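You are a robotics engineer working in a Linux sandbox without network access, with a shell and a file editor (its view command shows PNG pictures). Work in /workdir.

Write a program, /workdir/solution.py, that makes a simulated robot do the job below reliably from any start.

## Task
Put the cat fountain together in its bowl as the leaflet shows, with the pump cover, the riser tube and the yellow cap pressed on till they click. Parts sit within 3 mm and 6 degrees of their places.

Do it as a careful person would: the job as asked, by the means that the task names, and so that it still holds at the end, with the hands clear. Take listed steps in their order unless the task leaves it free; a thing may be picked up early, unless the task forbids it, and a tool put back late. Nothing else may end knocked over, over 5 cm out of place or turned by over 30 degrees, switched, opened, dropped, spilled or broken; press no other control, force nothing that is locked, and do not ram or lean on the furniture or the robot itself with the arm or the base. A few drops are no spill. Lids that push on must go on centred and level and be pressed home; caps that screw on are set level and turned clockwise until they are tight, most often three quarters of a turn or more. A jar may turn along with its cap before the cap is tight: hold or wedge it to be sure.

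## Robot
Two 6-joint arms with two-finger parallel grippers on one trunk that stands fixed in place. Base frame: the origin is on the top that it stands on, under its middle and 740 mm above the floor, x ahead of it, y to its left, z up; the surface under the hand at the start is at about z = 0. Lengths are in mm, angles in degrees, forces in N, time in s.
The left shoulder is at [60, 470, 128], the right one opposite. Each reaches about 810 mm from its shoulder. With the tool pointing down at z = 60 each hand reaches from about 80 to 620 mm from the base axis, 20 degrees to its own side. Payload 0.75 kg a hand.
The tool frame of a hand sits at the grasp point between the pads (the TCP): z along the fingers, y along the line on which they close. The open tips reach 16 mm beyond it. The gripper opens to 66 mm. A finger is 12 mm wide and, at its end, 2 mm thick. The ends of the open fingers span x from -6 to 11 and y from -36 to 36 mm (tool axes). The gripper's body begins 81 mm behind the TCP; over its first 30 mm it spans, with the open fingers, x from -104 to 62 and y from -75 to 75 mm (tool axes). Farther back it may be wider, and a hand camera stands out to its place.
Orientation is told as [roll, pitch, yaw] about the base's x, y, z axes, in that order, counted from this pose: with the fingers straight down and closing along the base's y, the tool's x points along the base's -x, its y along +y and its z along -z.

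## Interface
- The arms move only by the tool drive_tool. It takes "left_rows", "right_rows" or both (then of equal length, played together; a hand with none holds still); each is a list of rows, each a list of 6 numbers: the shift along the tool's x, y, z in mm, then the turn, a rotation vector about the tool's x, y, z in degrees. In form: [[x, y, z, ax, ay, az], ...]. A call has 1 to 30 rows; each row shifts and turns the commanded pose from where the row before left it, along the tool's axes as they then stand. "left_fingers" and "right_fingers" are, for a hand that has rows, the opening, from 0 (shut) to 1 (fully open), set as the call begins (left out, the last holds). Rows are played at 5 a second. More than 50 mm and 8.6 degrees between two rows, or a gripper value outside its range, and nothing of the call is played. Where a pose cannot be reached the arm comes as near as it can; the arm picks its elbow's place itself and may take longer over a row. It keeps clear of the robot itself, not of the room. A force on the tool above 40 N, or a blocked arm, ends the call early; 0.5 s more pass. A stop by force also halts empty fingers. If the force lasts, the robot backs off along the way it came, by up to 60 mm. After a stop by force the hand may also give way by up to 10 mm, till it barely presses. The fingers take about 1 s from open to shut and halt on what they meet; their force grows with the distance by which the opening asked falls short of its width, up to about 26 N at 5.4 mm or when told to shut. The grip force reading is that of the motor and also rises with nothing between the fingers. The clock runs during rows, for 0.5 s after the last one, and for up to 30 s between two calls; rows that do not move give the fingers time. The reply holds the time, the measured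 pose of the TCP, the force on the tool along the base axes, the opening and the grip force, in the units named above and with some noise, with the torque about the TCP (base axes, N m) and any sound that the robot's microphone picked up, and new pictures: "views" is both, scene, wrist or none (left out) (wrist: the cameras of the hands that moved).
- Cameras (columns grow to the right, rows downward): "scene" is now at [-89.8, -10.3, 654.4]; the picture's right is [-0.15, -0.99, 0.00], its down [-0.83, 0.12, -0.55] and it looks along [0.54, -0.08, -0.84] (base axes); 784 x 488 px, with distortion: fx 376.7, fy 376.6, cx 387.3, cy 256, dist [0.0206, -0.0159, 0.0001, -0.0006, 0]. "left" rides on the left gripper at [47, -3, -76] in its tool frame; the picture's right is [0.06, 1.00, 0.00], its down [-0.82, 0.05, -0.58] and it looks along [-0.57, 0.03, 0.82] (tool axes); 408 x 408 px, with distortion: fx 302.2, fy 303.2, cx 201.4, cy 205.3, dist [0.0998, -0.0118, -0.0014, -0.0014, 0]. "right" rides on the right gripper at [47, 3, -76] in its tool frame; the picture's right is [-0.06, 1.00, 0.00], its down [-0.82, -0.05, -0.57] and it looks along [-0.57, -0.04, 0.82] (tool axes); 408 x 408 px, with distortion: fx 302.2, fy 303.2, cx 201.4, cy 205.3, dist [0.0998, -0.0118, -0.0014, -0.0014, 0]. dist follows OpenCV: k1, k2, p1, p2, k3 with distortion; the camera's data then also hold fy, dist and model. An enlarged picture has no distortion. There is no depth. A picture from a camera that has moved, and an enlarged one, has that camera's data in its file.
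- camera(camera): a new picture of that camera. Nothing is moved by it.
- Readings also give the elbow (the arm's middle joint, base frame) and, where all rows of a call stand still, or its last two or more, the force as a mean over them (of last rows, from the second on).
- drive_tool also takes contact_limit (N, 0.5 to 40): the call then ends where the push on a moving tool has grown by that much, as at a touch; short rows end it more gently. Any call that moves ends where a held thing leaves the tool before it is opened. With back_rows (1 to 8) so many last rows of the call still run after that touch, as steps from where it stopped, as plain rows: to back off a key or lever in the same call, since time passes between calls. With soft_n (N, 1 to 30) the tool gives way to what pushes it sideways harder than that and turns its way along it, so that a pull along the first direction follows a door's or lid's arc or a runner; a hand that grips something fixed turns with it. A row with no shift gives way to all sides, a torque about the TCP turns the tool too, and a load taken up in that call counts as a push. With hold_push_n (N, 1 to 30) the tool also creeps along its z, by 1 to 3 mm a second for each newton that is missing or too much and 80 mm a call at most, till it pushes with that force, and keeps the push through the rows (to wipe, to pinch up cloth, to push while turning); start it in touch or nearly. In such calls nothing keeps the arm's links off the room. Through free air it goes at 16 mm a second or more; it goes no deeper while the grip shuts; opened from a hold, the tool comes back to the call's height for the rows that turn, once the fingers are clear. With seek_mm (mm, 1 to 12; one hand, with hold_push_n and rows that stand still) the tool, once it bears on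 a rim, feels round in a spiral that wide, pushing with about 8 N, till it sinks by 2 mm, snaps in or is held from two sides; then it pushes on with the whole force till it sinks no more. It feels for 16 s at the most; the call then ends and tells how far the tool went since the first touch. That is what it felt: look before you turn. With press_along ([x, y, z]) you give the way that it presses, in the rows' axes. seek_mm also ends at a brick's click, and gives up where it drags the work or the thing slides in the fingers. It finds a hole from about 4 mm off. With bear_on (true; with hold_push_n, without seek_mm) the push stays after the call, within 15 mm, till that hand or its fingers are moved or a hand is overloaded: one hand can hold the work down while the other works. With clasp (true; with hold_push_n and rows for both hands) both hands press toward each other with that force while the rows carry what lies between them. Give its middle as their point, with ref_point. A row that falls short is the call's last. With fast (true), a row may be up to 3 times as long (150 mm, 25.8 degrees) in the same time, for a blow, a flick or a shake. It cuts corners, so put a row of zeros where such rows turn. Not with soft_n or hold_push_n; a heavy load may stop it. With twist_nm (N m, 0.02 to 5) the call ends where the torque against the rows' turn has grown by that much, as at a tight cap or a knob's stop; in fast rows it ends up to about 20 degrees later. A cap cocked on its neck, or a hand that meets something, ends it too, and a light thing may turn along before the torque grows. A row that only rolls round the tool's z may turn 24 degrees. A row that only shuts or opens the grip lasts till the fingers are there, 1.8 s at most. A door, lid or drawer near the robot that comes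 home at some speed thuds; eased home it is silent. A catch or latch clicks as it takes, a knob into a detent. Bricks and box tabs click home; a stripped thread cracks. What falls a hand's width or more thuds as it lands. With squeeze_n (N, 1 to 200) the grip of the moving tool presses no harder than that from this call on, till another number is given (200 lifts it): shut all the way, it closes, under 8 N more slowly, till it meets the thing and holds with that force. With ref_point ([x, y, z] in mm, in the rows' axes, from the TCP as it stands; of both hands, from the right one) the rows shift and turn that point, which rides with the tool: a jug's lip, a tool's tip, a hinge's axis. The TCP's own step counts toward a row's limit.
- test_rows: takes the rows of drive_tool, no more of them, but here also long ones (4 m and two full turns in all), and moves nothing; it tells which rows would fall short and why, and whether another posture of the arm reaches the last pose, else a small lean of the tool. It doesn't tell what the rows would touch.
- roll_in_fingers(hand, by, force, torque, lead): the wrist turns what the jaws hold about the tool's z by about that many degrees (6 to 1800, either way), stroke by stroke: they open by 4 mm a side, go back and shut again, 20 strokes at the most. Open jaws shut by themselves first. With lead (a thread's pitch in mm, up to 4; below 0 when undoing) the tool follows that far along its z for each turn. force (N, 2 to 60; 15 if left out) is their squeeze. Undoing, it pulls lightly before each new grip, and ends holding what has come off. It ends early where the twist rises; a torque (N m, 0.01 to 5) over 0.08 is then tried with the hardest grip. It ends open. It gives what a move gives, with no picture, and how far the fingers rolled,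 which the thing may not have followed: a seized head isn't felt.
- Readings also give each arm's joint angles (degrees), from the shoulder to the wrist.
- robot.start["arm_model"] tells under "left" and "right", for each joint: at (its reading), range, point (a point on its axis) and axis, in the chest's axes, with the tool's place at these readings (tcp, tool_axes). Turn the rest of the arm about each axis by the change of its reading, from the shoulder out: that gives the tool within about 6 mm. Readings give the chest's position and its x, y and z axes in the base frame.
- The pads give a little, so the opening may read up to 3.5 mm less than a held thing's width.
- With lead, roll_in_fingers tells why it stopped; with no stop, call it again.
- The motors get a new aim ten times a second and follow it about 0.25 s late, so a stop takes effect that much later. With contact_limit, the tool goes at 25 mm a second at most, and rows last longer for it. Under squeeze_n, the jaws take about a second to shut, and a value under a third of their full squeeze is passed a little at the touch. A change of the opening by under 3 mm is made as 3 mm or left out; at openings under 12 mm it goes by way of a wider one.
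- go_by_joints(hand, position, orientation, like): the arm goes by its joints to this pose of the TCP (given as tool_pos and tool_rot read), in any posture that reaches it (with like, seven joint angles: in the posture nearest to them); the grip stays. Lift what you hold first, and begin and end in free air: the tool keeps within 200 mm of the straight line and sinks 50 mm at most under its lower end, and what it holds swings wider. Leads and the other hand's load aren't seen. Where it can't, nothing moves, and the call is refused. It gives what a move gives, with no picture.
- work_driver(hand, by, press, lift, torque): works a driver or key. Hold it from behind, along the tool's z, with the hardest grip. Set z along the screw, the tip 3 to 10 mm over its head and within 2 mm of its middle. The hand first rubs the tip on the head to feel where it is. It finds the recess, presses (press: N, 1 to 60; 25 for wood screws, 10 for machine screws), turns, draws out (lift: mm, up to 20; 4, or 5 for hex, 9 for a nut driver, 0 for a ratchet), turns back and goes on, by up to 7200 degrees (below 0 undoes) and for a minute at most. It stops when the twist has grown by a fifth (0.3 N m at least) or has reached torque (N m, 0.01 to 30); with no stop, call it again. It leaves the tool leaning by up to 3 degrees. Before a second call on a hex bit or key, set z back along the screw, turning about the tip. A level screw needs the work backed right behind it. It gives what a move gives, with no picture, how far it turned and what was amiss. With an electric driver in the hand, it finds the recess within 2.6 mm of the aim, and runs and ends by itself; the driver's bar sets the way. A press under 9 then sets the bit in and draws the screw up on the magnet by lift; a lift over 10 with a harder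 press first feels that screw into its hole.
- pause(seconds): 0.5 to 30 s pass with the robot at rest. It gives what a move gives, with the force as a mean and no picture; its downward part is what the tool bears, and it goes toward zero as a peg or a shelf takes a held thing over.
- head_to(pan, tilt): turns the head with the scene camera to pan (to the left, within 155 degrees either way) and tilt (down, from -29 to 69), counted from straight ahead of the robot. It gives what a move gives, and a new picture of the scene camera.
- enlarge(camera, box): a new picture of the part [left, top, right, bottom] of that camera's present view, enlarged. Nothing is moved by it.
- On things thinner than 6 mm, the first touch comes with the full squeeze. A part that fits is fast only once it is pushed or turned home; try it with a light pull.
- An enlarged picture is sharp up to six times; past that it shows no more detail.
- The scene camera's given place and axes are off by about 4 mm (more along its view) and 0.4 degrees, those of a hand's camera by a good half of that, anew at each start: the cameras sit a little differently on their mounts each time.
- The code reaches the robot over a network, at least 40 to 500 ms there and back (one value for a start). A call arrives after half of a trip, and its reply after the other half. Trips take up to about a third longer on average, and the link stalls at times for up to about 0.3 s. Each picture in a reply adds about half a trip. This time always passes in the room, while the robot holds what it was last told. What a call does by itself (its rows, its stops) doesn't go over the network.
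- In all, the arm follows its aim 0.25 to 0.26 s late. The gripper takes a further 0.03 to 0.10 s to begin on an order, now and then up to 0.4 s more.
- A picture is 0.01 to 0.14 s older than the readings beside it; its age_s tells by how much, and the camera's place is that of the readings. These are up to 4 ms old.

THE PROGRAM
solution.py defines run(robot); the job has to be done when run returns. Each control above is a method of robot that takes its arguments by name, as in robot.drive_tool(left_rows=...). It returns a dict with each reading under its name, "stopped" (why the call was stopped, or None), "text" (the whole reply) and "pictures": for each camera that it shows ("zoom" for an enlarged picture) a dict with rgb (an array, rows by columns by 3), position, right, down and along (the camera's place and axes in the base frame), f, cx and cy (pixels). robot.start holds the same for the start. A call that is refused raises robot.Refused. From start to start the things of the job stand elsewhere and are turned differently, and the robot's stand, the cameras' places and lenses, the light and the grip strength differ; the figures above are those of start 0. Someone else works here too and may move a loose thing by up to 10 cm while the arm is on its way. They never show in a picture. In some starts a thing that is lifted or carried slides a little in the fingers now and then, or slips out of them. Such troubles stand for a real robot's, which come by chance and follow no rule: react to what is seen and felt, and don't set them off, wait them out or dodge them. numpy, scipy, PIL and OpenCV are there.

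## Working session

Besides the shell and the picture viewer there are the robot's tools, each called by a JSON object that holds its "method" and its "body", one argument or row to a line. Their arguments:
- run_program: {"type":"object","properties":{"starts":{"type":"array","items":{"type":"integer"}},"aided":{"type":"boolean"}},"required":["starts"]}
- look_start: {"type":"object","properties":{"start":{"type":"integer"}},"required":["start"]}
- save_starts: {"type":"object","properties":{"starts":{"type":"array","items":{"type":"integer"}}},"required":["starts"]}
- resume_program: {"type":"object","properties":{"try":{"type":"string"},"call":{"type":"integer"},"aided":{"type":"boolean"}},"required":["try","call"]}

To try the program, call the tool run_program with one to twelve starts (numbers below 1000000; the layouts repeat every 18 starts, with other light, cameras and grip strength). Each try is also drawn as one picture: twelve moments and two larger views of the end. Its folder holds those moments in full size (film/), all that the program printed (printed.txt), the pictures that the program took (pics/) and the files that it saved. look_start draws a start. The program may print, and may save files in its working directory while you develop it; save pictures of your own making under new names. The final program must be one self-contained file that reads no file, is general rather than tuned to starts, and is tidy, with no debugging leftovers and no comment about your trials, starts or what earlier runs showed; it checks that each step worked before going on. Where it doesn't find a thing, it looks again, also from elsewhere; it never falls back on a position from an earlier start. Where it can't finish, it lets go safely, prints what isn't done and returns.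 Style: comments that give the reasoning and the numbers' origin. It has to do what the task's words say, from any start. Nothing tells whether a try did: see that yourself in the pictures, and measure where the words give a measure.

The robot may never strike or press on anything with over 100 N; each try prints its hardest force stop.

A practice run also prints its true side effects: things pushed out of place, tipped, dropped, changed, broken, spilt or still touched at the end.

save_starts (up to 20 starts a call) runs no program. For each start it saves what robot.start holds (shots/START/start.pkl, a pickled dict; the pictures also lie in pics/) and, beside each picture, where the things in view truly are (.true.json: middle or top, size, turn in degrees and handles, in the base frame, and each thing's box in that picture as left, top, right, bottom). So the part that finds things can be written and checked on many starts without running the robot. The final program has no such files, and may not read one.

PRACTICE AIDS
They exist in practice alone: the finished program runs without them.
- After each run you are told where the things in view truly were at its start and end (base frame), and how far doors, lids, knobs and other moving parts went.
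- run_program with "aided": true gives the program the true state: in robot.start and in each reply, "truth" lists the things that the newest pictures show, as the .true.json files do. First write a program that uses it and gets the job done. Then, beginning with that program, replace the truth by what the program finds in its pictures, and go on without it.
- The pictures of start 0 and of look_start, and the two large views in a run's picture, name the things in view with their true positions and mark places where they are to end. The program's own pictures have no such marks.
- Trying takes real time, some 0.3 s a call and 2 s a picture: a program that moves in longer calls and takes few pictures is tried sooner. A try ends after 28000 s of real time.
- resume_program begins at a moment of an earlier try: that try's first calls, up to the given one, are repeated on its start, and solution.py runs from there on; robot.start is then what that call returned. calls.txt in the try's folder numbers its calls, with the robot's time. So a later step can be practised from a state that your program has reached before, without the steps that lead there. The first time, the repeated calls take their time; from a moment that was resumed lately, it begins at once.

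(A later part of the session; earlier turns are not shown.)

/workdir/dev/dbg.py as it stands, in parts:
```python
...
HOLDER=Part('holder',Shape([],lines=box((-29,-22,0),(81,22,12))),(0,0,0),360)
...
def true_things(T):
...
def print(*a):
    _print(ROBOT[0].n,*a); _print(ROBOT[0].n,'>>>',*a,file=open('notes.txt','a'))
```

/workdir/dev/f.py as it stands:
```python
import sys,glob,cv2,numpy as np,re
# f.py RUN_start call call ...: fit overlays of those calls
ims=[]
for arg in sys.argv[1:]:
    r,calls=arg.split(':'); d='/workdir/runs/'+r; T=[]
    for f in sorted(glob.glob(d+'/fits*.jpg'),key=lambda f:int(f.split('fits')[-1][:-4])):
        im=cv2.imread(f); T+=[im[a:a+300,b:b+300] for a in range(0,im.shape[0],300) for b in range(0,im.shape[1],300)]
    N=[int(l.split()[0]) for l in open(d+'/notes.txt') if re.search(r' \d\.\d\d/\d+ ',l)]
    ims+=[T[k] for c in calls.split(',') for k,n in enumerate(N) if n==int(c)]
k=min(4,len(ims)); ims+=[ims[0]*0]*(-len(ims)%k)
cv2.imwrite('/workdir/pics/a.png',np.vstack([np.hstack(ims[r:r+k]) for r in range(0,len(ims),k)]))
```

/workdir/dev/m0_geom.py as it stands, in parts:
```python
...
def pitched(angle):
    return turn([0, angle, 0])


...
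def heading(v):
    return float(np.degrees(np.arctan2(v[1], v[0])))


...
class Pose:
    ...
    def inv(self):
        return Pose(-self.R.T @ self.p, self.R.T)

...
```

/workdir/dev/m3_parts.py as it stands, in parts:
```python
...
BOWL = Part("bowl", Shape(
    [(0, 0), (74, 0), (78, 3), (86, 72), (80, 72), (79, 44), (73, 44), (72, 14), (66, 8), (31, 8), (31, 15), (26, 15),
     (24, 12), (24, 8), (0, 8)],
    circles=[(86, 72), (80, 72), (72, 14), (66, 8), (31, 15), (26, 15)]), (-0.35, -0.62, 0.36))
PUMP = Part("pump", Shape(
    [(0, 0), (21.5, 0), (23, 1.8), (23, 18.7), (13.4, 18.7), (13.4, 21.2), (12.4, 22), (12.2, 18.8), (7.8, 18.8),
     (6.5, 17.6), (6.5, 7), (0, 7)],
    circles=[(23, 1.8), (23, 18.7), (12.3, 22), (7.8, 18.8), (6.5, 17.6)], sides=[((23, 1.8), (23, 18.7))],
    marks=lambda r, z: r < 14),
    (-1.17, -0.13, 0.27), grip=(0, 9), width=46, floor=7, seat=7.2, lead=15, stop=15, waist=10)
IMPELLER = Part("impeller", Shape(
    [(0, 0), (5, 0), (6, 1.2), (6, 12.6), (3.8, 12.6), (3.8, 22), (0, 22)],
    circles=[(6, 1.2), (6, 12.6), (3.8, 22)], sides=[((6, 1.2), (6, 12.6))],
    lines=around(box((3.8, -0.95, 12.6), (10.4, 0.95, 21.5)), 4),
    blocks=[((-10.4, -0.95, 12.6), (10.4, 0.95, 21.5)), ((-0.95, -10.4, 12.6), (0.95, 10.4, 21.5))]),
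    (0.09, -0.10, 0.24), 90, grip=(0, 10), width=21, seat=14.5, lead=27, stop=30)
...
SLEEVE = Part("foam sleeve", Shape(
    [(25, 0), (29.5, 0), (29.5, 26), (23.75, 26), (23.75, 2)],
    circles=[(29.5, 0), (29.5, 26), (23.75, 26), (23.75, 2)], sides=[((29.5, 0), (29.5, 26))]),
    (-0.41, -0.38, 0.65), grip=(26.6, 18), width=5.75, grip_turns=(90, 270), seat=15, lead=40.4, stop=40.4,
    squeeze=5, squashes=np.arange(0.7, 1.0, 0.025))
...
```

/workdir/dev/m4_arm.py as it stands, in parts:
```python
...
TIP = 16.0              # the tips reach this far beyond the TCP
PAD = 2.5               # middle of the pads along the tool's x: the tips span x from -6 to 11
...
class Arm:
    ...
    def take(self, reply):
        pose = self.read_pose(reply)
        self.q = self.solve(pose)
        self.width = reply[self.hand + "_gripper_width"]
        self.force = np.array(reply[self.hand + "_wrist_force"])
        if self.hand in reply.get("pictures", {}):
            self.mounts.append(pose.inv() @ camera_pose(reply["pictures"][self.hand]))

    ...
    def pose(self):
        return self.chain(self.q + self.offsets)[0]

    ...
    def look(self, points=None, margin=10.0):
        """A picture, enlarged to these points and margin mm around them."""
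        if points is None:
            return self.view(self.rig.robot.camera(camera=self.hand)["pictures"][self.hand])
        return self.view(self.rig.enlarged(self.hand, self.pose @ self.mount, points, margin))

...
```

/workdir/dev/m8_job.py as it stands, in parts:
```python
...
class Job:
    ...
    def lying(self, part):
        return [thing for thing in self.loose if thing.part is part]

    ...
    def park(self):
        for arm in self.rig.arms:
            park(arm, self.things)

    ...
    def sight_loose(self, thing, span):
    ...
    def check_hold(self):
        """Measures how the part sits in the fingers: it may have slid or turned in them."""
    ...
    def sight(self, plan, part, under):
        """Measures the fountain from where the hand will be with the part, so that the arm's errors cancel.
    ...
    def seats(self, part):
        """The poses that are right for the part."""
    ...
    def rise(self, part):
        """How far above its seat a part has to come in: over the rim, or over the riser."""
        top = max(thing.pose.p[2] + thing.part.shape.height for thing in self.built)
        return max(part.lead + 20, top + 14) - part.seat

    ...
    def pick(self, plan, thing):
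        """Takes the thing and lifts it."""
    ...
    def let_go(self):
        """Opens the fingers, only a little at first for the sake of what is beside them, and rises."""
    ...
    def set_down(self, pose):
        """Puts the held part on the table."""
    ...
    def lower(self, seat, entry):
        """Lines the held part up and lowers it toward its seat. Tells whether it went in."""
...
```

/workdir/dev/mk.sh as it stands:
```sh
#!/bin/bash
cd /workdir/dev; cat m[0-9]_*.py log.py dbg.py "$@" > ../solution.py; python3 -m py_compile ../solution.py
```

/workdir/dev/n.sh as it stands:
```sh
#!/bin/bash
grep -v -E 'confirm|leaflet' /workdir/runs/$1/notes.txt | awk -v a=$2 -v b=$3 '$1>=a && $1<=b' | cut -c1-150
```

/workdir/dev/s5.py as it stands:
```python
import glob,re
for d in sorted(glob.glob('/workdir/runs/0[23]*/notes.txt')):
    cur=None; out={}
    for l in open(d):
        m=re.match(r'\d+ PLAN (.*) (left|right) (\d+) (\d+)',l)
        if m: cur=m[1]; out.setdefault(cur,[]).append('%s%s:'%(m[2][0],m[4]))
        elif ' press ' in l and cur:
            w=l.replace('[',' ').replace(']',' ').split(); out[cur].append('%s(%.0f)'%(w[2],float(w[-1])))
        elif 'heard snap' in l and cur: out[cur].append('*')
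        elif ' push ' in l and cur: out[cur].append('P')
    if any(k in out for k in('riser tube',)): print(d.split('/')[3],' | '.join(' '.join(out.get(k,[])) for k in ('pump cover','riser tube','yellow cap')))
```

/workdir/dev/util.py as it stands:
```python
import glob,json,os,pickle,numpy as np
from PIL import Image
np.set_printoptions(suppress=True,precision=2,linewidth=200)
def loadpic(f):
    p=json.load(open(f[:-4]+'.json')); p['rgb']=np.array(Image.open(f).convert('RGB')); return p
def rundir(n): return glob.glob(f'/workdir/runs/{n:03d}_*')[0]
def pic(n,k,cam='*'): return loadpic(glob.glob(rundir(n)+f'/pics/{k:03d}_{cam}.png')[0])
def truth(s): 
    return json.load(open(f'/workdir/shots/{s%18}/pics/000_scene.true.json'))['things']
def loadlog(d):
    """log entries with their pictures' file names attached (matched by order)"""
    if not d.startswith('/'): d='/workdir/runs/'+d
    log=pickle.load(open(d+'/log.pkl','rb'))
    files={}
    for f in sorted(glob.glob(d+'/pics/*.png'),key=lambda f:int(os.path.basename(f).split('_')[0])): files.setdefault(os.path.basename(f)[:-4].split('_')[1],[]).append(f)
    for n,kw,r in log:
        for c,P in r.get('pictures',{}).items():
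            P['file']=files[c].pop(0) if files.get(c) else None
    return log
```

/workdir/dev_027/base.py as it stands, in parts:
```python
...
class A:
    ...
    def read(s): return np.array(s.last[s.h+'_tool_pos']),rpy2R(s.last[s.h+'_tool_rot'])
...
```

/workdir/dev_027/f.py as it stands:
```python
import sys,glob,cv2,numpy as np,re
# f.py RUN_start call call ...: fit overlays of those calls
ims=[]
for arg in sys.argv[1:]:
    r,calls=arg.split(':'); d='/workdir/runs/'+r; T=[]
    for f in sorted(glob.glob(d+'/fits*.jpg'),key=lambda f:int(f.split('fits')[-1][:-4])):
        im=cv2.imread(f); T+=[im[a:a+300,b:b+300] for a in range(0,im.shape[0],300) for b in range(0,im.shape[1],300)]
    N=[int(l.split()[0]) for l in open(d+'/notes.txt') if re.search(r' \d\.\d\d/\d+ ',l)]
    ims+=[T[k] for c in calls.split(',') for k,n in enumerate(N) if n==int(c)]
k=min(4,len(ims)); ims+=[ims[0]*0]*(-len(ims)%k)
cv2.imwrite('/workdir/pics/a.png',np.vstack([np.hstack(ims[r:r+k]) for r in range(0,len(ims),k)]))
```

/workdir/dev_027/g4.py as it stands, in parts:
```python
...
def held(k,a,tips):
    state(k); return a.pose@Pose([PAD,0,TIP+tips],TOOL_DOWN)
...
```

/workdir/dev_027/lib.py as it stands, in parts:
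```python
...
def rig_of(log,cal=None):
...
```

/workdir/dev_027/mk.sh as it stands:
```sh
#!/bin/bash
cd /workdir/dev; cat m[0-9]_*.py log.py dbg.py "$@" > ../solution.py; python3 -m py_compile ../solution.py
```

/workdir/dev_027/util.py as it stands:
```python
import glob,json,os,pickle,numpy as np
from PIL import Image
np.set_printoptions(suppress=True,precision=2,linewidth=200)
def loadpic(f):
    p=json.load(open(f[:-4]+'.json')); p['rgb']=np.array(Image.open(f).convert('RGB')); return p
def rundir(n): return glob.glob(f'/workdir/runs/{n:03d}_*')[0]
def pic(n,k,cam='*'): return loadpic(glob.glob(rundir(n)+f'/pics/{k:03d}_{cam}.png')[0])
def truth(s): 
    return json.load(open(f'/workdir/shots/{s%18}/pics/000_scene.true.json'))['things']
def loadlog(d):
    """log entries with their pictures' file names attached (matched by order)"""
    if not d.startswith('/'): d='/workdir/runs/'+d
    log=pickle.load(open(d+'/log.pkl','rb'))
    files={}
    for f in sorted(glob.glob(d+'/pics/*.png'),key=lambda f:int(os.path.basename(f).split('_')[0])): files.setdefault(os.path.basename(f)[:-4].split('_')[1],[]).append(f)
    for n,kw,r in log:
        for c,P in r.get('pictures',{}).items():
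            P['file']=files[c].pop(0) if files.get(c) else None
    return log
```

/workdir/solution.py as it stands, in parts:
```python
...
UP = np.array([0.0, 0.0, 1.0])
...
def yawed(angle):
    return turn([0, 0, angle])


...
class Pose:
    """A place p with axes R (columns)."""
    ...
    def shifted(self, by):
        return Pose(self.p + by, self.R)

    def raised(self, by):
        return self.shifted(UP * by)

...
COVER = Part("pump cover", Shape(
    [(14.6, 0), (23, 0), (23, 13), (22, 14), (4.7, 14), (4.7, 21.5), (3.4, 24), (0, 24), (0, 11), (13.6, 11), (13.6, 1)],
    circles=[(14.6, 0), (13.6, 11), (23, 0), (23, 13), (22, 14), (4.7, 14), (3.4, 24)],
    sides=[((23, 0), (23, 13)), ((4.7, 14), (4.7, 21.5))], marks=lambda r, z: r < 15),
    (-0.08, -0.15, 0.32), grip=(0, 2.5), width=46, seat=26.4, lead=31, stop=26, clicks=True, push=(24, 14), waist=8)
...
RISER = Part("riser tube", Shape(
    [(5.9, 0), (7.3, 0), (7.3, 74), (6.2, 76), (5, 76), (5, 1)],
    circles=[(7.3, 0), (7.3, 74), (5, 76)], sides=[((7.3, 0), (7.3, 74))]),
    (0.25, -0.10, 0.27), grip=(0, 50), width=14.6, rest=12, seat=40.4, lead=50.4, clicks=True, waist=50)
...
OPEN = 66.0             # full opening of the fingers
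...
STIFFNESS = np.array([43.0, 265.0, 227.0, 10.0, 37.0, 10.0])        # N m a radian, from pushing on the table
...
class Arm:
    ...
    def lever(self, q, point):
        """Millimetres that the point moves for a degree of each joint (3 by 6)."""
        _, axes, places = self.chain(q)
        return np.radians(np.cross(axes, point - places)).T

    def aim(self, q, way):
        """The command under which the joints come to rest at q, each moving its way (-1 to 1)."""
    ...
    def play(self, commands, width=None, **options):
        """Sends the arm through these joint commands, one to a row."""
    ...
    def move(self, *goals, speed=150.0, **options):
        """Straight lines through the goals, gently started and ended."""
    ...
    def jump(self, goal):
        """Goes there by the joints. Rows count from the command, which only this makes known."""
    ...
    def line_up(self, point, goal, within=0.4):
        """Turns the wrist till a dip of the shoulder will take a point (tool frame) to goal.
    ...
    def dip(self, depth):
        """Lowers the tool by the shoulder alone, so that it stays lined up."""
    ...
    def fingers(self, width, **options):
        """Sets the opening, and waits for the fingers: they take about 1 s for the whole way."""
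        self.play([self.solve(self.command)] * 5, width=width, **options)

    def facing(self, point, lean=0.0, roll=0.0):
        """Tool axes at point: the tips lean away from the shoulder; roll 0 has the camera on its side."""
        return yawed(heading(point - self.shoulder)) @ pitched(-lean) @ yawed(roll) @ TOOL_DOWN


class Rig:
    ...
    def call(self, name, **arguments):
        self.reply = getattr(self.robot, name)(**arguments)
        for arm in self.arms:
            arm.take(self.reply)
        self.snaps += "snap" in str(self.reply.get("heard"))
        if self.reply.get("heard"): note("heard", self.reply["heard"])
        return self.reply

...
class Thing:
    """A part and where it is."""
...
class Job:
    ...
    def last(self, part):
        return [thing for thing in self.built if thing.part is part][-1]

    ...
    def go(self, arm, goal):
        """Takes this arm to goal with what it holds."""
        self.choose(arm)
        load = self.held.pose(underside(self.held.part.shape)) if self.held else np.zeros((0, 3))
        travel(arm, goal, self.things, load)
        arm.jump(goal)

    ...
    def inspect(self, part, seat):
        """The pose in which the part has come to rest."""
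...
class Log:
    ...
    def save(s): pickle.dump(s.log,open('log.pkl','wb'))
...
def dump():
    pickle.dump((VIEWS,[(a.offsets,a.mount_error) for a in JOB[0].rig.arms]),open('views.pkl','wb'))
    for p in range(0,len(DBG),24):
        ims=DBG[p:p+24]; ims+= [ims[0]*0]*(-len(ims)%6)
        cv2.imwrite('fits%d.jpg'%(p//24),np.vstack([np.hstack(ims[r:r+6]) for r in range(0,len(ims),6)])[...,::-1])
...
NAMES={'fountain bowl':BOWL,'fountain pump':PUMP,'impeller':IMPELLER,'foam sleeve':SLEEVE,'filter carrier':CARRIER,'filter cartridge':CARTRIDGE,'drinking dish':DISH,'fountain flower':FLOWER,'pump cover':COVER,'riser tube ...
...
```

```bash
cd /workdir/dev; sed -i "s/elif ' press ' in l and cur:/elif ' press ' in l and cur and 'snap' in l: out[cur].append('?'+l.split(' ',2)[2].strip()[:40])\n        elif ' press ' in l and cur:/" s5.py; python3 s5.py 2>&1 | cut -c1-260 | tail -42; cat -n ../runs/028_start50/notes.txt | grep -v -E 'confirm|leaflet' | grep -A22 'PLAN riser' | head -40 | cut -c1-160
```

```text
020_start0 r0: 10(0) ?17 [0.91, 1.08, 18.64] [-0.4 -1.2 0.4 -0 | l30: 10(-0) ?17 [1.98, -3.45, 20.01] [-2.9 6.4 1.1 1. | r0:
020_start1 r0: 10(-0) 17(0) ?24 [2.63, 3.16, 20.47] [-1.1 -1.3 -2.1 1 | l10: 10(0) ?17 [-0.13, -0.56, 17.65] [-1.5 3.7 1.7 1 | l10: 10(0) ?17 [1.91, -4.67, 19.03] [ 0.1 0.6 -0.8 -
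020_start2 r0: 10(-0) ?17 [-0.13, 1.5, 20.5] [-0.4 -0.6 0.3 0.  | l10: 10(-0) 17(-0) ?24 [1.67, -3.84, 24.56] [-0.9 4.6 0.6 1. | 
025_start13 r0: 10(14) * 17(19) | r25: * 10(14) | l40: 10(14) 17(16) r0: r0: r0: r0: r0:
025_start15 r5: * 10(13) | r5: 10(13) 17(19) * 24(22) | 
025_start16 r0: 10(14) * 17(18) | l35: 10(14) * 17(20) | r0: 10(14) * 17(19)
026_start21 r0: 10(15) * 17(19) | l15: 10(13) 17(20) * 24(26) | r0: * 10(15)
026_start31 r0: * 10(12) | r20: 10(12) 17(18) * | r0: 10(13) * 17(19)
027_start36 r0: 10(14) * 17(18) | l20: 10(15) * 17(21) | r0: 10(15) * 17(18)
027_start37 r0: 10(13) * 17(18) | l10: 10(14) * 17(20) | l10: 10(12) * 17(19)
027_start38 r0: 10(13) * 17(18) | l10: 10(14) * 17(19) | l10: * 10(14)
027_start40 r0: 10(14) 17(20) * 24(24) | l15: 10(14) * 17(18) | l15: * 10(12)
027_start41 r0: * 10(13) | r30: 10(14) * 17(19) | r0: 10(14) * 17(20)
027_start42 r0: 10(14) * 17(19) | l5: 10(14) * 17(19) | l5: * 10(11)
027_start43 r0: 10(15) 17(20) * 24(24) | l0: 10(13) * 17(20) | 
027_start44 r10: 10(13) * 17(17) | l15: * 10(12) | l15: l10: l10: l10:
027_start45 r0: 10(14) 17(20) * 24(25) | l15: 10(13) * 17(20) | l15: 10(13) * 17(19)
027_start46 r0: 10(13) * 17(19) | l20: * 10(13) | l20: 10(14) 17(18) 24(22) 30(32) 35(30) 10(11) 17(16) 24(24) 30(28) 35(32) 10(11) 17(17) 24(26) 30(27) r15: 10(13) 17(17) * 24(21)
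028_start44 r10: P 12(16) * 19(21) | l15: P * 12(14) | 
028_start46 r0: P * 12(16) | l20: P * 12(14) | l20: P 12(16) * 19(22)
028_start47 r0: P 12(17) * 19(22) | r15: P 12(16) * 19(22) | r0: P * 12(16)
028_start48 r0: P * 12(16) | l20: P 12(16) * 19(21) | r0: P * 12(16)
028_start50 r10: P 12(14) * 19(18) | l15: P 12(15) 19(21) 26(26) 32(6) 36(18) | 
028_start51 r5: P * 12(13) | r5: P 12(15) * 19(19) | 
028_start52 r0: P 12(15) * | l30: P 12(16) * 19(22) | r0: P 12(17) * 19(22)
028_start53 r0: P 12(16) * 19(22) | l25: P * 12(16) | r10: P 12(15) * 19(23)
028_start54 r0: P 12(15) * 19(21) | l20: P 12(16) * 19(22) | r0: P * 12(15)
028_start55 r0: P 12(17) * 19(22) | l10: P * 12(15) | l10: P 12(15) * 19(21)
028_start56 r0: P 12(15) * 19(20) | l10: P * 12(16) | l10: P 12(16) * 19(21)
029_start44 r10: 10(14) * 17(18) | l10: 10(13) * | l10: 10(14) * 17(18)
029_start49 r0: * 10(13) | r20: 10(16) * 17(22) | r0: 10(15) 17(20) P * 19(21)
032_start44 r10: 10(14) * 17(18) | l10: * 10(12) | l10: 10(14) * 17(18)
032_start48 r0: 10(14) * 17(18) | l20: 10(14) * 17(20) r0: r0: r0: r0: r0: r0: | 
032_start49 r0: * 10(11) | r20: 10(17) * 17(20) | r0: 10(15) * 17(20)
032_start50 r10: 10(14) 17(18) P * 19(20) | l15: 10(14) 17(20) 24(21) r10: 10(13) 17(19) 24(21) 30(16) 35(32) r10: r10: r10: r10: r10: | 
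032_start51 r5: * 10(12) | r5: 10(13) * 17(19) | r0: 10(14) * 17(20)
032_start52 r0: 10(14) * 17(18) | l30: 10(12) 17(22) r0: 10(15) 17(19) 24(22) 30(22) 35(21) r0: r0: r0: r0: r0: | 
    90	228 PLAN riser tube left 14 15
    91	229 rim 0.86/177 d[ 0. -0.1 0. -0. 0. -0. ]
    92	233 sight bowl 0.83/283 d[ 0.7 0.3 -0.1 0. 0. -0. ]
    93	234 sight pump cover 0.77/370 d[ 0.2 -0. -0.2 0.1 -0.1 0. ]
    94	237 pick riser tube 0.85/190 d[ 3.4 2. -1.6 -0.3 -0.2 0. ]
    95	239 pick riser tube 0.81/206 d[ 0.2 -0. -0.1 -0.4 -0.3 0. ]
    96	243 grip [ 0.4 -0.6 0.4] 13.4 14.6
    97	245 hold riser tube 0.90/110 d[-0.2 -0. -0.4 -0.9 0.2 -0. ]
    98	248 rim 0.85/208 d[-0. -0.1 -0. -0. 0. -0. ]
    99	251 hold riser tube 0.90/112 d[ 0.3 0.2 0.1 -0. -0.1 -0. ]
   100	265 lined up 0.7 [ 0.5 -1.5 -1.7 0.1 0.1 0.1]
   101	266 down -2.0 [ 0.6 -1.4 2.3 -0.4 -0.3 0.2] [ 1.6 -2.3 4.9]
   102	270 inspect riser tube 0.81/209 d[-0.2 0.3 2.3 -0.4 -0.3 0. ]
   103	274 inspect riser tube 0.80/205 d[-0.4 -0.9 0.2 0.7 0.1 0. ]
   104	280 push right 19 0.5 [ 0.1 0.2 -1.4] [-2.9 -3.4 0.7]
   105	281 press 12 [-1.3 -1.4 15.4]
   106	283 press 19 [ 1. -2. 21.2]
   107	285 press 26 [ 1.3 -1.9 25.7]
   108	287 press 32 [ 1.3 -1.9 5.8]
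   109	289 press 36 [ 0.1 10.3 18.1]
   110	293 inspect riser tube 0.17/96 d[-1.5 0. -0.9 -9.3 -0.3 -0. ]
   111	293 >>> Trouble: the riser tube is not to be seen in its place
   112	296 rim 0.77/166 d[ 6.9 -2.1 -0. -0. 0. -0. ]
```

```bash
cd /workdir/dev; python3 - <<'EOF'
from lib import *
for run,a,b,h in (('028_start50',278,292,'right'),):
    log=loadlog(run); V,cal=pickle.load(open('/workdir/runs/'+run+'/views.pkl','rb')); rig=rig_of(log,cal); arm=rig.arms[0]
    for n in range(a,b):
        r=log[n][2]
        if h+'_tool_pos' in r:
            arm.take(dict(r,pictures={}))
            print(n,log[n][0],arm.pose([PAD,0,TIP]).round(1),arm.q.round(1),round(180-arm.pose.tilt),r[h+'_gripper_width'],r.get(h+'_mean force'),r.get('heard'),r['stopped'] and r['stopped'][:40])
    print(arm.pose.R, heading(arm.pose.p-arm.shoulder))
EOF
ls ../runs/028_start50/film | head -20; python3 f.py 028_start50:274,293
```

```text
278 drive_tool [403.8  -9.6 125.6] [53.8 35.2 55.5 -0.7 73.8  2.8] 15 10.2 None None None
279 drive_tool [403.9  -9.6 125.8] [53.8 35.1 55.6 -0.7 73.7  2.8] 15 10.2 [-1.17, -1.86, -1.45] None None
280 drive_tool [404.2  -8.9 119. ] [53.8 35.9 55.4 -0.6 73.7  2.8] 14 10.2 None None None
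281 drive_tool [401.6 -11.5 117.9] [53.8 35.9 55.4 -0.5 74.6  2.8] 13 10.2 [-1.31, -1.37, 15.41] None None
282 drive_tool [402.2 -10.7 119.3] [53.8 35.8 55.4 -0.4 74.3  2.7] 14 10.2 None None None
283 drive_tool [405.1 -19.4 116.1] [53.3 35.8 55.8 -1.  75.4  2.6] 12 10.2 [0.97, -2.05, 21.16] None None
284 drive_tool [407.1 -21.4 116.4] [52.9 35.7 55.9 -0.9 75.4  2.5] 12 10.2 None None None
285 drive_tool [416.2 -37.7 113.6] [52.  35.7 56.1 -3.  77.1  2.2] 11 11.2 [1.26, -1.86, 25.66] None None
286 drive_tool [419.6 -41.6 113.7] [51.6 35.8 55.9 -3.3 77.5  2.3] 10 10.6 None None None
287 drive_tool [428.5 -77.   67.2] [50.3 39.3 58.4 -7.9 79.8  1.1] 7 9.3 [1.33, -1.93, 5.76] None None
288 drive_tool [428.4 -77.2  67.1] [50.4 39.4 58.3 -8.3 80.   0.9] 8 9.0 None None None
289 drive_tool [421.8 -86.4  41.6] [ 53.   41.8  59.7 -14.8  81.1  -0.3] 14 8.3 [0.12, 10.33, 18.1] None None
290 drive_tool [416.9 -80.3  42.6] [ 53.8  42.   59.3 -14.8  81.3  -0.8] 14 8.3 None None None
291 drive_tool [417.7 -79.4  83.4] [ 53.7  40.4  54.3 -14.5  87.3  -2.5] 14 8.3 None None None
[[-0.51 -0.84  0.17]
 [-0.85  0.49 -0.18]
 [ 0.07 -0.23 -0.97]] 47.98462154207797
00_0s.png
01_41s.png
02_84s.png
03_128s.png
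04_184s.png
05_259s.png
06_366s.png
07_488s.png
08_602s.png
09_674s.png
10_717s.png
11_825s.png
```

View /workdir/pics/a.png

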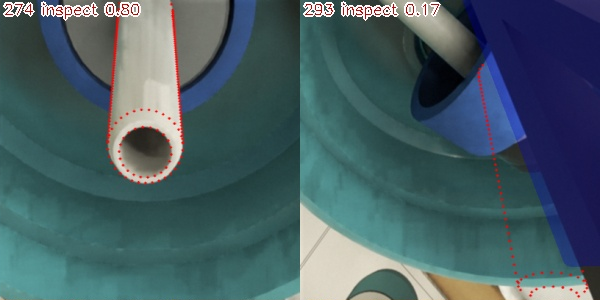

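```bash
cd /workdir/dev; cat > res.py <<'EOF'
# res.py RUN call entry.py : builds solution.py for resume_program from that call
import sys,pickle,base64,subprocess,numpy as np
from util import *
run,n=sys.argv[1],int(sys.argv[2]); d='/workdir/runs/'+run
log=pickle.load(open(d+'/log.pkl','rb')); V,cal=pickle.load(open(d+'/views.pkl','rb'))
st=log[0][2]; replies=[r for _,_,r in log[1:n+1] if 'left_tool_pos' in r and any(h in r['pictures'] for h in ('left','right'))]
built=[v[-1] for v in V if v[0]<=n][-1]
blob=base64.b64encode(pickle.dumps((st,replies,cal,built))).decode()
open('/tmp/res.py','w').write('''import base64
def resumed(robot):
    st,replies,cal,built=pickle.loads(base64.b64decode("%s"))
    now=robot.start; st=dict(st)
    for k,p in st['pictures'].items(): p['rgb']=np.zeros((488,784,3) if k=='scene' else (408,408,3))
    robot.start=st; job=Job(robot)
    for r in replies:
        for a in job.rig.arms: a.take(r)
    job.rig.call('pause',seconds=0.5)
    for a,(o,m) in zip(job.rig.arms,cal): a.offsets=o; a.mount_error=m; a.calibrated=True; a.jump(a.pose)
    BY={p.name:p for p in NAMES.values()}
    job.built=[Thing(BY[a],Pose(p,R)) for a,p,R in built]
    return job
'''%blob)
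subprocess.run(['./mk.sh','/tmp/res.py',*sys.argv[3:]])
EOF
cat > e22.py <<'EOF'
def tr(job,*names):
    T=job.rig.robot.camera(camera=job.arm.hand)['truth']; return [(t['name'][:6],t['centre'],t['tilt']) for t in T if t['name'] in names]
def pulse(arm,point,force,shares):
    q=arm.q.copy()
    torque=-np.degrees(arm.lever(q+arm.offsets,point)[2])*force/1000
    rest=arm.aim(q,0.0)
    push=arm.aim(q,np.clip(torque,-1,1))-rest+np.degrees(torque/STIFFNESS)
    return arm.play([rest+push*s for s in shares])
def run(robot):
    robot=ROBOT[0]=Log(robot)
    try:
        job=resumed(robot); arm=job.arm=job.rig.arms[0]
        part=RISER; thing=Thing(RISER,Pose(job.last(COVER).pose.p+UP*14)); job.loose=[thing]
        for lean,width,shares,forces in CASES:
          for force in forces:
            axes=arm.facing(thing.pose.p,lean,0); point=np.array([PAD-6*np.tanh(20*axes[2,0]),0,TIP])
            tool=Pose(thing.pose([0,0,76]),axes)@Pose(-point)
            job.go(arm,tool.raised(30)) if arm.width>60 else arm.move(tool.raised(30),speed=50)
            arm.fingers(OPEN)
            thing.pose=job.inspect(part,thing.pose); top=thing.pose([0,0,76]); tool=tool.shifted(top-tool(point))
            t0=tr(job,'riser tube')
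            arm.move(tool.raised(15),speed=60,width=width); arm.move(tool.raised(6),speed=30)
            arm.line_up(point,top); arm.dip(arm.pose(point)[2]-top[2]+3)
            a=arm.pose(point); r=pulse(arm,top,force,shares); b=arm.pose(point); F=yawed(-heading(a-arm.shoulder))
            arm.move(arm.pose.raised(25),speed=50); arm.fingers(OPEN)
            print(lean,width,force,'top',top,'start',F@(a-top),'moved',F@(b-a),t0,tr(job,'riser tube','pump cover'),job.clicked)
    except Trouble as t: print('END',t)
    finally: robot.save(); dump()
CASES=[(15,8,(0.5,1,1,0.3,0),(20,25,30,35))]
EOF
python3 res.py 032_start50 388 e22.py
```

```text
(no output)
```

{"method": "resume_program", "body": {
  "try": "032_start50",
  "call": 388,
  "aided": true
}}

```text
start 50: the program ran to its end; ended at 720 s after 63 calls; force stops 1, the hardest at 43 N; side effects: cf riser is still touched; picture: runs/033_start50/film.png
truly, at the start (base frame, mm): fountain bowl middle [401.0, -11.0, 36.0], turned -94.0 degrees; fountain pump middle [48.0, -280.0, 11.0], turned -65.0 degrees; impeller middle [506.0, 370.0, 11.0], turned 163.0 degrees; foam sleeve middle [251.0, -46.0, 13.0], turned 179.0 degrees; filter carrier middle [390.0, 178.0, 11.0], turned -88.0 degrees; filter cartridge middle [526.0, -402.0, 10.0], turned -40.0 degrees; filter cartridge middle [358.0, 420.0, 10.0], turned 69.0 degrees; drinking dish middle [415.0, -205.0, 11.0], turned -90.0 degrees; fountain flower middle [247.0, -233.0, 9.0], turned -176.0 degrees; pump cover middle [295.0, -394.0, 12.0], turned -162.0 degrees; riser tube middle [209.0, 192.0, 50.0], turned -61.0 degrees; bubbler cap middle [112.0, 248.0, 8.0], turned 158.0 degrees; drying holder middle [222.0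, 169.0, 14.0], turned -61.0 degrees; leaflet middle [619.0, 109.0, 133.0], turned -88.0 degrees
truly, at the end (base frame, mm): fountain bowl middle [401.0, -11.0, 36.0], turned -94.0 degrees; foam sleeve middle [401.0, -10.0, 28.0], turned 168.0 degrees; filter carrier middle [390.0, 178.0, 11.0], turned -88.0 degrees; filter cartridge middle [526.0, -402.0, 10.0], turned -40.0 degrees; filter cartridge middle [358.0, 420.0, 10.0], turned 69.0 degrees; drinking dish middle [415.0, -205.0, 11.0], turned -90.0 degrees; fountain flower middle [247.0, -233.0, 9.0], turned -176.0 degrees; pump cover middle [401.0, -11.0, 38.0], turned -123.0 degrees; riser tube middle [400.0, -13.0, 78.0], turned 165.0 degrees; bubbler cap middle [112.0, 248.0, 8.0], turned 158.0 degrees; leaflet middle [619.0, 109.0, 133.0], turned -88.0 degrees; drying holder middle [221.0, 170.0, 14.0], turned -62.0 degrees
17 15 8 20 top [400.87 -12.57 119.58] start [ 0.83  0.46 -0.79] moved [-0.69  1.45 -1.05] [('riser ', [401.0, -10.0, 78.0], 180)] [('pump c', [401.0, -10.0, 38.0], 0), ('riser ', [401.0, -11.0, 78.0], 180)] False
30 15 8 25 top [401.07 -13.35 119.7 ] start [-0.2   0.08 -3.36] moved [-0.97  0.36 -0.16] [('riser ', [401.0, -11.0, 78.0], 180)] [('pump c', [401.0, -10.0, 38.0], 0), ('riser ', [401.0, -11.0, 78.0], 180)] False
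54 15 8 30 top [400.97 -13.37 119.81] start [ 0.33 -0.47 -3.59] moved [-1.17 -1.67  0.93] [('riser ', [401.0, -11.0, 78.0], 180)] [('pump c', [401.0, -11.0, 38.0], 0), ('riser ', [401.0, -11.0, 78.0], 180)] False
63 END the right arm was stopped: stopped in row 4 (right hand): the force on the tool passed its limit at 43 N (the readings are from after the stop); the commanded pose is now the measured one
```

```bash
cd /workdir/dev; ./n.sh 032_start49 180 200; python3 - <<'EOF'
s=open('e22.py').read()
s=s.replace("job=resumed(robot); arm=job.arm=job.rig.arms[0]","job=resumed(robot); job.arm=job.rig.arms[1]; job.let_go(); arm=job.rig.arms[0]").replace("(20,25,30,35)","(14,17,20,23,26,29)").replace("job.clicked)\n","job.clicked)\n            if job.clicked: return\n")
open('e23.py','w').write(s)
EOF
python3 res.py 032_start50 266 e23.py
```

```text
180 inspect pump cover 0.70/433 d[ 0. -0.2 -0.1 0. 0.3 0. ]
180 PLAN foam sleeve right 0 0
181 rim 0.80/166 d[ 0. 0. -0. 0. 0. 0.]
184 sight bowl 0.85/338 d[ 0. -0.4 -0.2 0. 0. -0. ]
185 sight pump cover 0.76/409 d[-0.1 0.2 -0.1 -0.1 -0.2 0. ]
189 pick foam sleeve 0.91/363 d[-0.9 -1.3 2.9 0.2 0. 0. ]
191 pick foam sleeve 0.91/326 d[-0.1 0.1 0.2 0.2 -0. 0. ]
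196 grip [ 0.4 -0.3 -1.3] 5.0 5.75
198 hold foam sleeve 0.68/225 d[-0.6 -1.4 -1.3 -0.1 -0.4 0. ] sq0.83
```

{"method": "resume_program", "body": {
  "try": "032_start50",
  "call": 266,
  "aided": true
}}

```text
start 50: the program ran to its end; ended at 514 s after 45 calls; force stops 0; side effects: none; picture: runs/034_start50/film.png
truly, at the start (base frame, mm): fountain bowl middle [401.0, -11.0, 36.0], turned -94.0 degrees; fountain pump middle [48.0, -280.0, 11.0], turned -65.0 degrees; impeller middle [506.0, 370.0, 11.0], turned 163.0 degrees; foam sleeve middle [251.0, -46.0, 13.0], turned 179.0 degrees; filter carrier middle [390.0, 178.0, 11.0], turned -88.0 degrees; filter cartridge middle [526.0, -402.0, 10.0], turned -40.0 degrees; filter cartridge middle [358.0, 420.0, 10.0], turned 69.0 degrees; drinking dish middle [415.0, -205.0, 11.0], turned -90.0 degrees; fountain flower middle [247.0, -233.0, 9.0], turned -176.0 degrees; pump cover middle [295.0, -394.0, 12.0], turned -162.0 degrees; riser tube middle [209.0, 192.0, 50.0], turned -61.0 degrees; bubbler cap middle [112.0, 248.0, 8.0], turned 158.0 degrees; drying holder middle [222.0, 169.0, 14.0], turned -61.0 degrees; leaflet middle [619.0, 109.0, 133.0], turned -88.0 degrees
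truly, at the end (base frame, mm): fountain bowl middle [401.0, -11.0, 36.0], turned -94.0 degrees; foam sleeve middle [401.0, -11.0, 28.0], turned 170.0 degrees; filter carrier middle [390.0, 178.0, 11.0], turned -88.0 degrees; filter cartridge middle [526.0, -402.0, 10.0], turned -40.0 degrees; filter cartridge middle [358.0, 420.0, 10.0], turned 69.0 degrees; drinking dish middle [415.0, -205.0, 11.0], turned -90.0 degrees; fountain flower middle [247.0, -233.0, 9.0], turned -176.0 degrees; pump cover middle [401.0, -12.0, 38.0], turned -117.0 degrees; riser tube middle [401.0, -12.0, 78.0], turned 108.0 degrees; bubbler cap middle [112.0, 248.0, 8.0], turned 158.0 degrees; leaflet middle [619.0, 109.0, 133.0], turned -88.0 degrees; drying holder middle [221.0, 170.0, 14.0], turned -62.0 degrees
22 15 8 14 top [400.89 -13.82 118.85] start [-0.43  0.03 -1.22] moved [-0.05 -0.06  0.19] [('riser ', [401.0, -11.0, 79.0], 0)] [('pump c', [401.0, -12.0, 38.0], 0), ('riser ', [401.0, -11.0, 79.0], 0)] False
45 15 8 17 top [401.09 -13.88 118.94] start [ 0.66 -0.62 -0.95] moved [-2.04 -0.13 -0.74] [('riser ', [401.0, -11.0, 79.0], 0)] [('pump c', [401.0, -12.0, 38.0], 0), ('riser ', [401.0, -12.0, 78.0], 0)] True
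```

```bash
cd /workdir/dev; cat > e24.py <<'EOF'
def tr(job,*names):
    T=job.rig.robot.camera(camera=job.arm.hand)['truth']; return [(t['centre'],t['tilt']) for t in T if t['name'] in names]
def run(robot):
    robot=ROBOT[0]=Log(robot)
    try:
        job=resumed(robot); job.arm=job.rig.arms[0]; job.park()
        T=true_things(job.rig.call('head_to',pan=0,tilt=55)['truth']); job.head.look()
        job.loose=[t for t in T if t.part not in (BOWL,PUMP,COVER,IMPELLER,HOLDER)]; job.check_bowl=lambda:None
        part=SLEEVE; part.stop=48; part.lead=43; thing=job.lying(part)[0]; home_=thing.pose
        for cant in (0,7):
          for off in [(0,0),(1.2,0),(-1.2,0),(0,1.2),(0,-1.2),(2.4,0),(-2.4,0),(0,2.4),(0,-2.4)]:
            if not job.held:
                plan=job.plan(thing,job.seats(part),job.rise(part)); seat,entry=job.sight(plan,part,job.last(COVER)); job.pick(plan,thing); arm=job.arm
                job.go(arm,(seat@job.held.pose.inv()).raised(job.rise(part)))
            c=Pose([*off,0],pitched(-cant)); s,e=seat@c,entry@c
            arm.move((e@job.held.pose.inv()).raised(20),speed=60); arm.jump(arm.pose); job.check_hold()
            ok=job.lower(s,e); at=arm.pose@job.held.pose; (t,tilt),=tr(job,'foam sleeve')
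            print(cant,off,ok,(seat.R.T@(at.p-seat.p)).round(1),'true-est',(seat.R.T@(t-at(part.shape.middle))).round(1),tilt,arm.force,tr(job,'pump cover'))
            arm.move(arm.pose.raised(35),speed=30)
            if abs(tilt-cant)>4:
                job.check_hold(); thing=job.set_down(home_)
    except Trouble as t: print('END',t)
    finally: robot.save(); dump()
EOF
python3 res.py 032_start49 181 e24.py
```

```text
(no output)
```

{"method": "resume_program", "body": {
  "try": "032_start49",
  "call": 181,
  "aided": true
}}

```text
start 49: the program ran to its end; ended at 1337 s after 615 calls; force stops 0; side effects: cf sleeve is still touched; picture: runs/035_start49/film.png
truly, at the start (base frame, mm): fountain bowl middle [329.0, -148.0, 36.0], turned -95.0 degrees; fountain pump middle [427.0, -596.0, 11.0], turned 115.0 degrees; impeller middle [90.0, 212.0, 11.0], turned 124.0 degrees; foam sleeve middle [168.0, -126.0, 13.0], turned 44.0 degrees; filter carrier middle [349.0, 58.0, 11.0], turned -77.0 degrees; filter cartridge middle [236.0, -580.0, 10.0], turned 44.0 degrees; filter cartridge middle [318.0, 237.0, 10.0], turned -3.0 degrees; drinking dish middle [396.0, -382.0, 11.0], turned 8.0 degrees; fountain flower middle [176.0, -251.0, 9.0], turned -170.0 degrees; pump cover middle [90.0, -257.0, 12.0], turned 133.0 degrees; riser tube middle [147.0, 140.0, 50.0], turned -58.0 degrees; bubbler cap middle [461.0, 261.0, 8.0], turned 28.0 degrees; drying holder middle [161.0, 118.0, 14.0], turned -58.0 degrees; leaflet middle [610.0, -223.0, 133.0], turned -89.0 degrees
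truly, at the end (base frame, mm): fountain bowl middle [329.0, -148.0, 36.0], turned -95.0 degrees; fountain pump middle [328.0, -147.0, 19.0], turned 173.0 degrees; foam sleeve middle [327.0, -151.0, 81.0], turned 39.0 degrees; filter carrier middle [349.0, 58.0, 11.0], turned -77.0 degrees; filter cartridge middle [236.0, -580.0, 10.0], turned 44.0 degrees; filter cartridge middle [318.0, 237.0, 10.0], turned -3.0 degrees; drinking dish middle [396.0, -382.0, 11.0], turned 8.0 degrees; fountain flower middle [176.0, -251.0, 9.0], turned -170.0 degrees; pump cover middle [328.0, -147.0, 38.0], turned 101.0 degrees; riser tube middle [147.0, 140.0, 50.0], turned -58.0 degrees; bubbler cap middle [461.0, 261.0, 8.0], turned 28.0 degrees; leaflet middle [610.0, -223.0, 133.0], turned -89.0 degrees; drying holder middle [161.0, 118.0, 14.0], turned -58.0 degrees
41 0 (0, 0) True [ 1.8  0.6 18. ] true-est [ 1.5 -2.   5.2] 8 [0.2 0.2 0.8] [([329.0, -148.0, 38.0], 0)]
89 0 (1.2, 0) True [ 2.1  0.9 19.1] true-est [ 1.5 -1.4  4.3] 8 [-0.6 -1.4  0.4] [([329.0, -148.0, 38.0], 0)]
135 0 (-1.2, 0) True [ 1.6  0.9 17.2] true-est [ 0.7 -2.8  6.4] 9 [ 1.2 -1.   0.7] [([329.0, -148.0, 38.0], 0)]
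175 0 (0, 1.2) True [ 1.8  1.6 18.8] true-est [ 0.3 -1.8  5.4] 8 [-0.8  0.2  0.8] [([329.0, -148.0, 38.0], 0)]
218 0 (0, -1.2) True [ 2.1  0.5 17.7] true-est [ 0.9 -1.6  5.7] 9 [2.  0.7 2.3] [([329.0, -148.0, 38.0], 0)]
256 0 (2.4, 0) True [ 5.1  1.2 16.3] true-est [ 1.  -1.2  7.1] 11 [-0.8  0.5  2. ] [([329.0, -149.0, 38.0], 0)]
295 0 (-2.4, 0) True [ 1.3  1.4 18. ] true-est [ 1.1 -2.8  5.5] 8 [ 1.9 -0.8  0.6] [([329.0, -149.0, 38.0], 0)]
334 0 (0, 2.4) True [ 2.5  3.1 19.2] true-est [ 1.6 -2.5  4. ] 7 [1.3 0.2 1.6] [([329.0, -149.0, 38.0], 0)]
382 0 (0, -2.4) True [ 1.6 -1.8 19.8] true-est [ 1.4 -1.   3.5] 8 [-0.2  0.1  1.6] [([329.0, -149.0, 38.0], 0)]
422 7 (0, 0) True [ 3.1  1.  16. ] true-est [ 0.3 -1.6  7.4] 7 [ 1.2 -0.1  0.5] [([329.0, -149.0, 38.0], 0)]
435 7 (1.2, 0) True [ 2.3  0.7 14.9] true-est [ 0.4 -1.9  9.5] 6 [1.4 1.2 2. ] [([329.0, -148.0, 38.0], 0)]
445 7 (-1.2, 0) True [ 0.3  1.2 17.8] true-est [ 0.3 -1.7  6.6] 2 [1.8 0.4 1.8] [([329.0, -148.0, 38.0], 0)]
492 7 (0, 1.2) True [ 3.5  2.5 16.3] true-est [ 0.  -2.2  7. ] 5 [1.6 0.1 1.2] [([329.0, -148.0, 38.0], 0)]
501 7 (0, -1.2) True [ 2.6 -0.1 18.9] true-est [ 0.2 -1.7  5.4] 5 [ 0.1 -1.1  1.8] [([328.0, -148.0, 38.0], 0)]
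518 7 (2.4, 0) True [ 3.7  1.1 20.9] true-est [ 0.5 -2.9  4.4] 1 [ 1.  -1.3  3. ] [([328.0, -148.0, 38.0], 0)]
555 7 (-2.4, 0) True [ 0.3  1.3 17.9] true-est [ 0.9 -2.1  4.4] 1 [ 1.6 -0.7  3.6] [([328.0, -148.0, 38.0], 0)]
593 7 (0, 2.4) True [ 3.5  4.1 14.1] true-est [-0.1 -2.8  9.4] 6 [ 0.1 -1.2  2.5] [([328.0, -148.0, 38.0], 0)]
614 7 (0, -2.4) True [ 2.4 -2.  16.6] true-est [ 0.4 -1.7  7.9] 6 [ 0.5 -1.3  3.5] [([328.0, -147.0, 38.0], 0)]
```

```bash
cd /workdir/dev; cat > e25.py <<'EOF'
def tr(job,*names):
    T=job.rig.robot.camera(camera=job.arm.hand)['truth']; return [(t['centre'],t['tilt']) for t in T if t['name'] in names]
def run(robot):
    robot=ROBOT[0]=Log(robot)
    try:
        job=resumed(robot); arm=job.arm=job.rig.arms[0]; job.park()
        T=true_things(job.rig.call('head_to',pan=0,tilt=55)['truth']); job.head.look()
        job.loose=[t for t in T if t.part not in (BOWL,PUMP,COVER,IMPELLER,HOLDER)]; job.check_bowl=lambda:None
        part=SLEEVE; thing=job.lying(part)[0]; part.held_shapes=[part.shape]
        for tips,width,sq in ((18,66,5),(18,40,200),(14,66,2),(20,66,5)):
            R=arm.facing(thing.pose.p); tool=lambda:Pose(thing.pose.p+UP*tips,R)@Pose([-PAD,0,-TIP])
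            job.go(arm,tool().raised(55)); job.sight_loose(thing,14)
            arm.move(tool().raised(20),speed=80,width=24); job.sight_loose(thing,4)
            arm.move(tool().raised(4),speed=40); arm.line_up(np.zeros(3),tool().p,within=0.8); arm.dip(arm.pose.p[2]-tool().p[2])
            arm.fingers(width,squeeze_n=sq); print(tips,width,sq,'width',arm.width,job.rig.reply['right_gripper_force'],arm.force,tr(job,'foam sleeve'))
            job.held=Thing(part,arm.pose.inv()@thing.pose)
            arm.move(arm.pose.raised(25),speed=50); print('  lifted',arm.width,(arm.pose@job.held.pose)(part.shape.middle),tr(job,'foam sleeve'))
            try: job.check_hold()
            except Trouble as t: print(t)
            arm.move(arm.pose.raised(40),speed=100); arm.move(arm.pose.raised(-40),speed=100); print('  shaken',arm.width,(arm.pose@job.held.pose)(part.shape.middle),tr(job,'foam sleeve'))
            arm.move(tool(),speed=30); arm.fingers(24,squeeze_n=200); job.held=None; arm.move(arm.pose.raised(35),speed=50); arm.fingers(OPEN)
    except Trouble as t: print('END',t)
    finally: robot.save(); dump()
EOF
python3 res.py 032_start49 181 e25.py
```

```text
(no output)
```

{"method": "resume_program", "body": {
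  "try": "032_start49",
  "call": 181,
  "aided": true
}}

```text
start 49: the program ran to its end; ended at 449 s after 88 calls; force stops 0; side effects: none; picture: runs/036_start49/film.png
truly, at the start (base frame, mm): fountain bowl middle [329.0, -148.0, 36.0], turned -95.0 degrees; fountain pump middle [427.0, -596.0, 11.0], turned 115.0 degrees; impeller middle [90.0, 212.0, 11.0], turned 124.0 degrees; foam sleeve middle [168.0, -126.0, 13.0], turned 44.0 degrees; filter carrier middle [349.0, 58.0, 11.0], turned -77.0 degrees; filter cartridge middle [236.0, -580.0, 10.0], turned 44.0 degrees; filter cartridge middle [318.0, 237.0, 10.0], turned -3.0 degrees; drinking dish middle [396.0, -382.0, 11.0], turned 8.0 degrees; fountain flower middle [176.0, -251.0, 9.0], turned -170.0 degrees; pump cover middle [90.0, -257.0, 12.0], turned 133.0 degrees; riser tube middle [147.0, 140.0, 50.0], turned -58.0 degrees; bubbler cap middle [461.0, 261.0, 8.0], turned 28.0 degrees; drying holder middle [161.0, 118.0, 14.0], turned -58.0 degrees; leaflet middle [610.0, -223.0, 133.0], turned -89.0 degrees
truly, at the end (base frame, mm): fountain bowl middle [329.0, -148.0, 36.0], turned -95.0 degrees; fountain pump middle [329.0, -148.0, 19.0], turned 176.0 degrees; foam sleeve middle [167.0, -127.0, 13.0], turned 45.0 degrees; filter carrier middle [349.0, 58.0, 11.0], turned -77.0 degrees; filter cartridge middle [236.0, -580.0, 10.0], turned 44.0 degrees; filter cartridge middle [318.0, 237.0, 10.0], turned -3.0 degrees; drinking dish middle [396.0, -382.0, 11.0], turned 8.0 degrees; fountain flower middle [176.0, -251.0, 9.0], turned -170.0 degrees; pump cover middle [329.0, -148.0, 38.0], turned 103.0 degrees; riser tube middle [147.0, 140.0, 50.0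], turned -58.0 degrees; bubbler cap middle [461.0, 261.0, 8.0], turned 28.0 degrees; drying holder middle [161.0, 118.0, 14.0], turned -58.0 degrees; leaflet middle [610.0, -223.0, 133.0], turned -89.0 degrees
16 18 66 5 width 35.0 0.0 [-0.9 -0.8  3.5] [([168.0, -126.0, 13.0], 0)]
18   lifted 35.0 [ 167.91 -124.69   37.81] [([168.0, -125.0, 37.0], 0)]
22   shaken 35.3 [ 167.3  -125.67   38.46] [([168.0, -127.0, 38.0], 0)]
38 18 40 200 width 35.3 0.2 [ 0.4 -0.9  4. ] [([168.0, -128.0, 13.0], 1)]
40   lifted 35.3 [ 167.39 -126.3    37.82] [([168.0, -127.0, 38.0], 1)]
44   shaken 35.3 [ 166.92 -126.88   38.23] [([168.0, -128.0, 37.0], 1)]
58 14 66 2 width 30.7 0.1 [ 0.6 -1.   2. ] [([168.0, -128.0, 13.0], 0)]
60   lifted 30.7 [ 167.19 -128.08   37.78] [([168.0, -128.0, 37.0], 0)]
64   shaken 30.7 [ 166.86 -128.19   36.99] [([168.0, -129.0, 36.0], 1)]
78 20 66 5 width 38.0 0.0 [ 0.5 -2.4  1.7] [([168.0, -127.0, 13.0], 0)]
80   lifted 38.0 [ 167.2  -126.64   38.1 ] [([168.0, -128.0, 37.0], 0)]
84   shaken 38.0 [ 166.32 -128.12   37.23] [([167.0, -129.0, 36.0], 1)]
```

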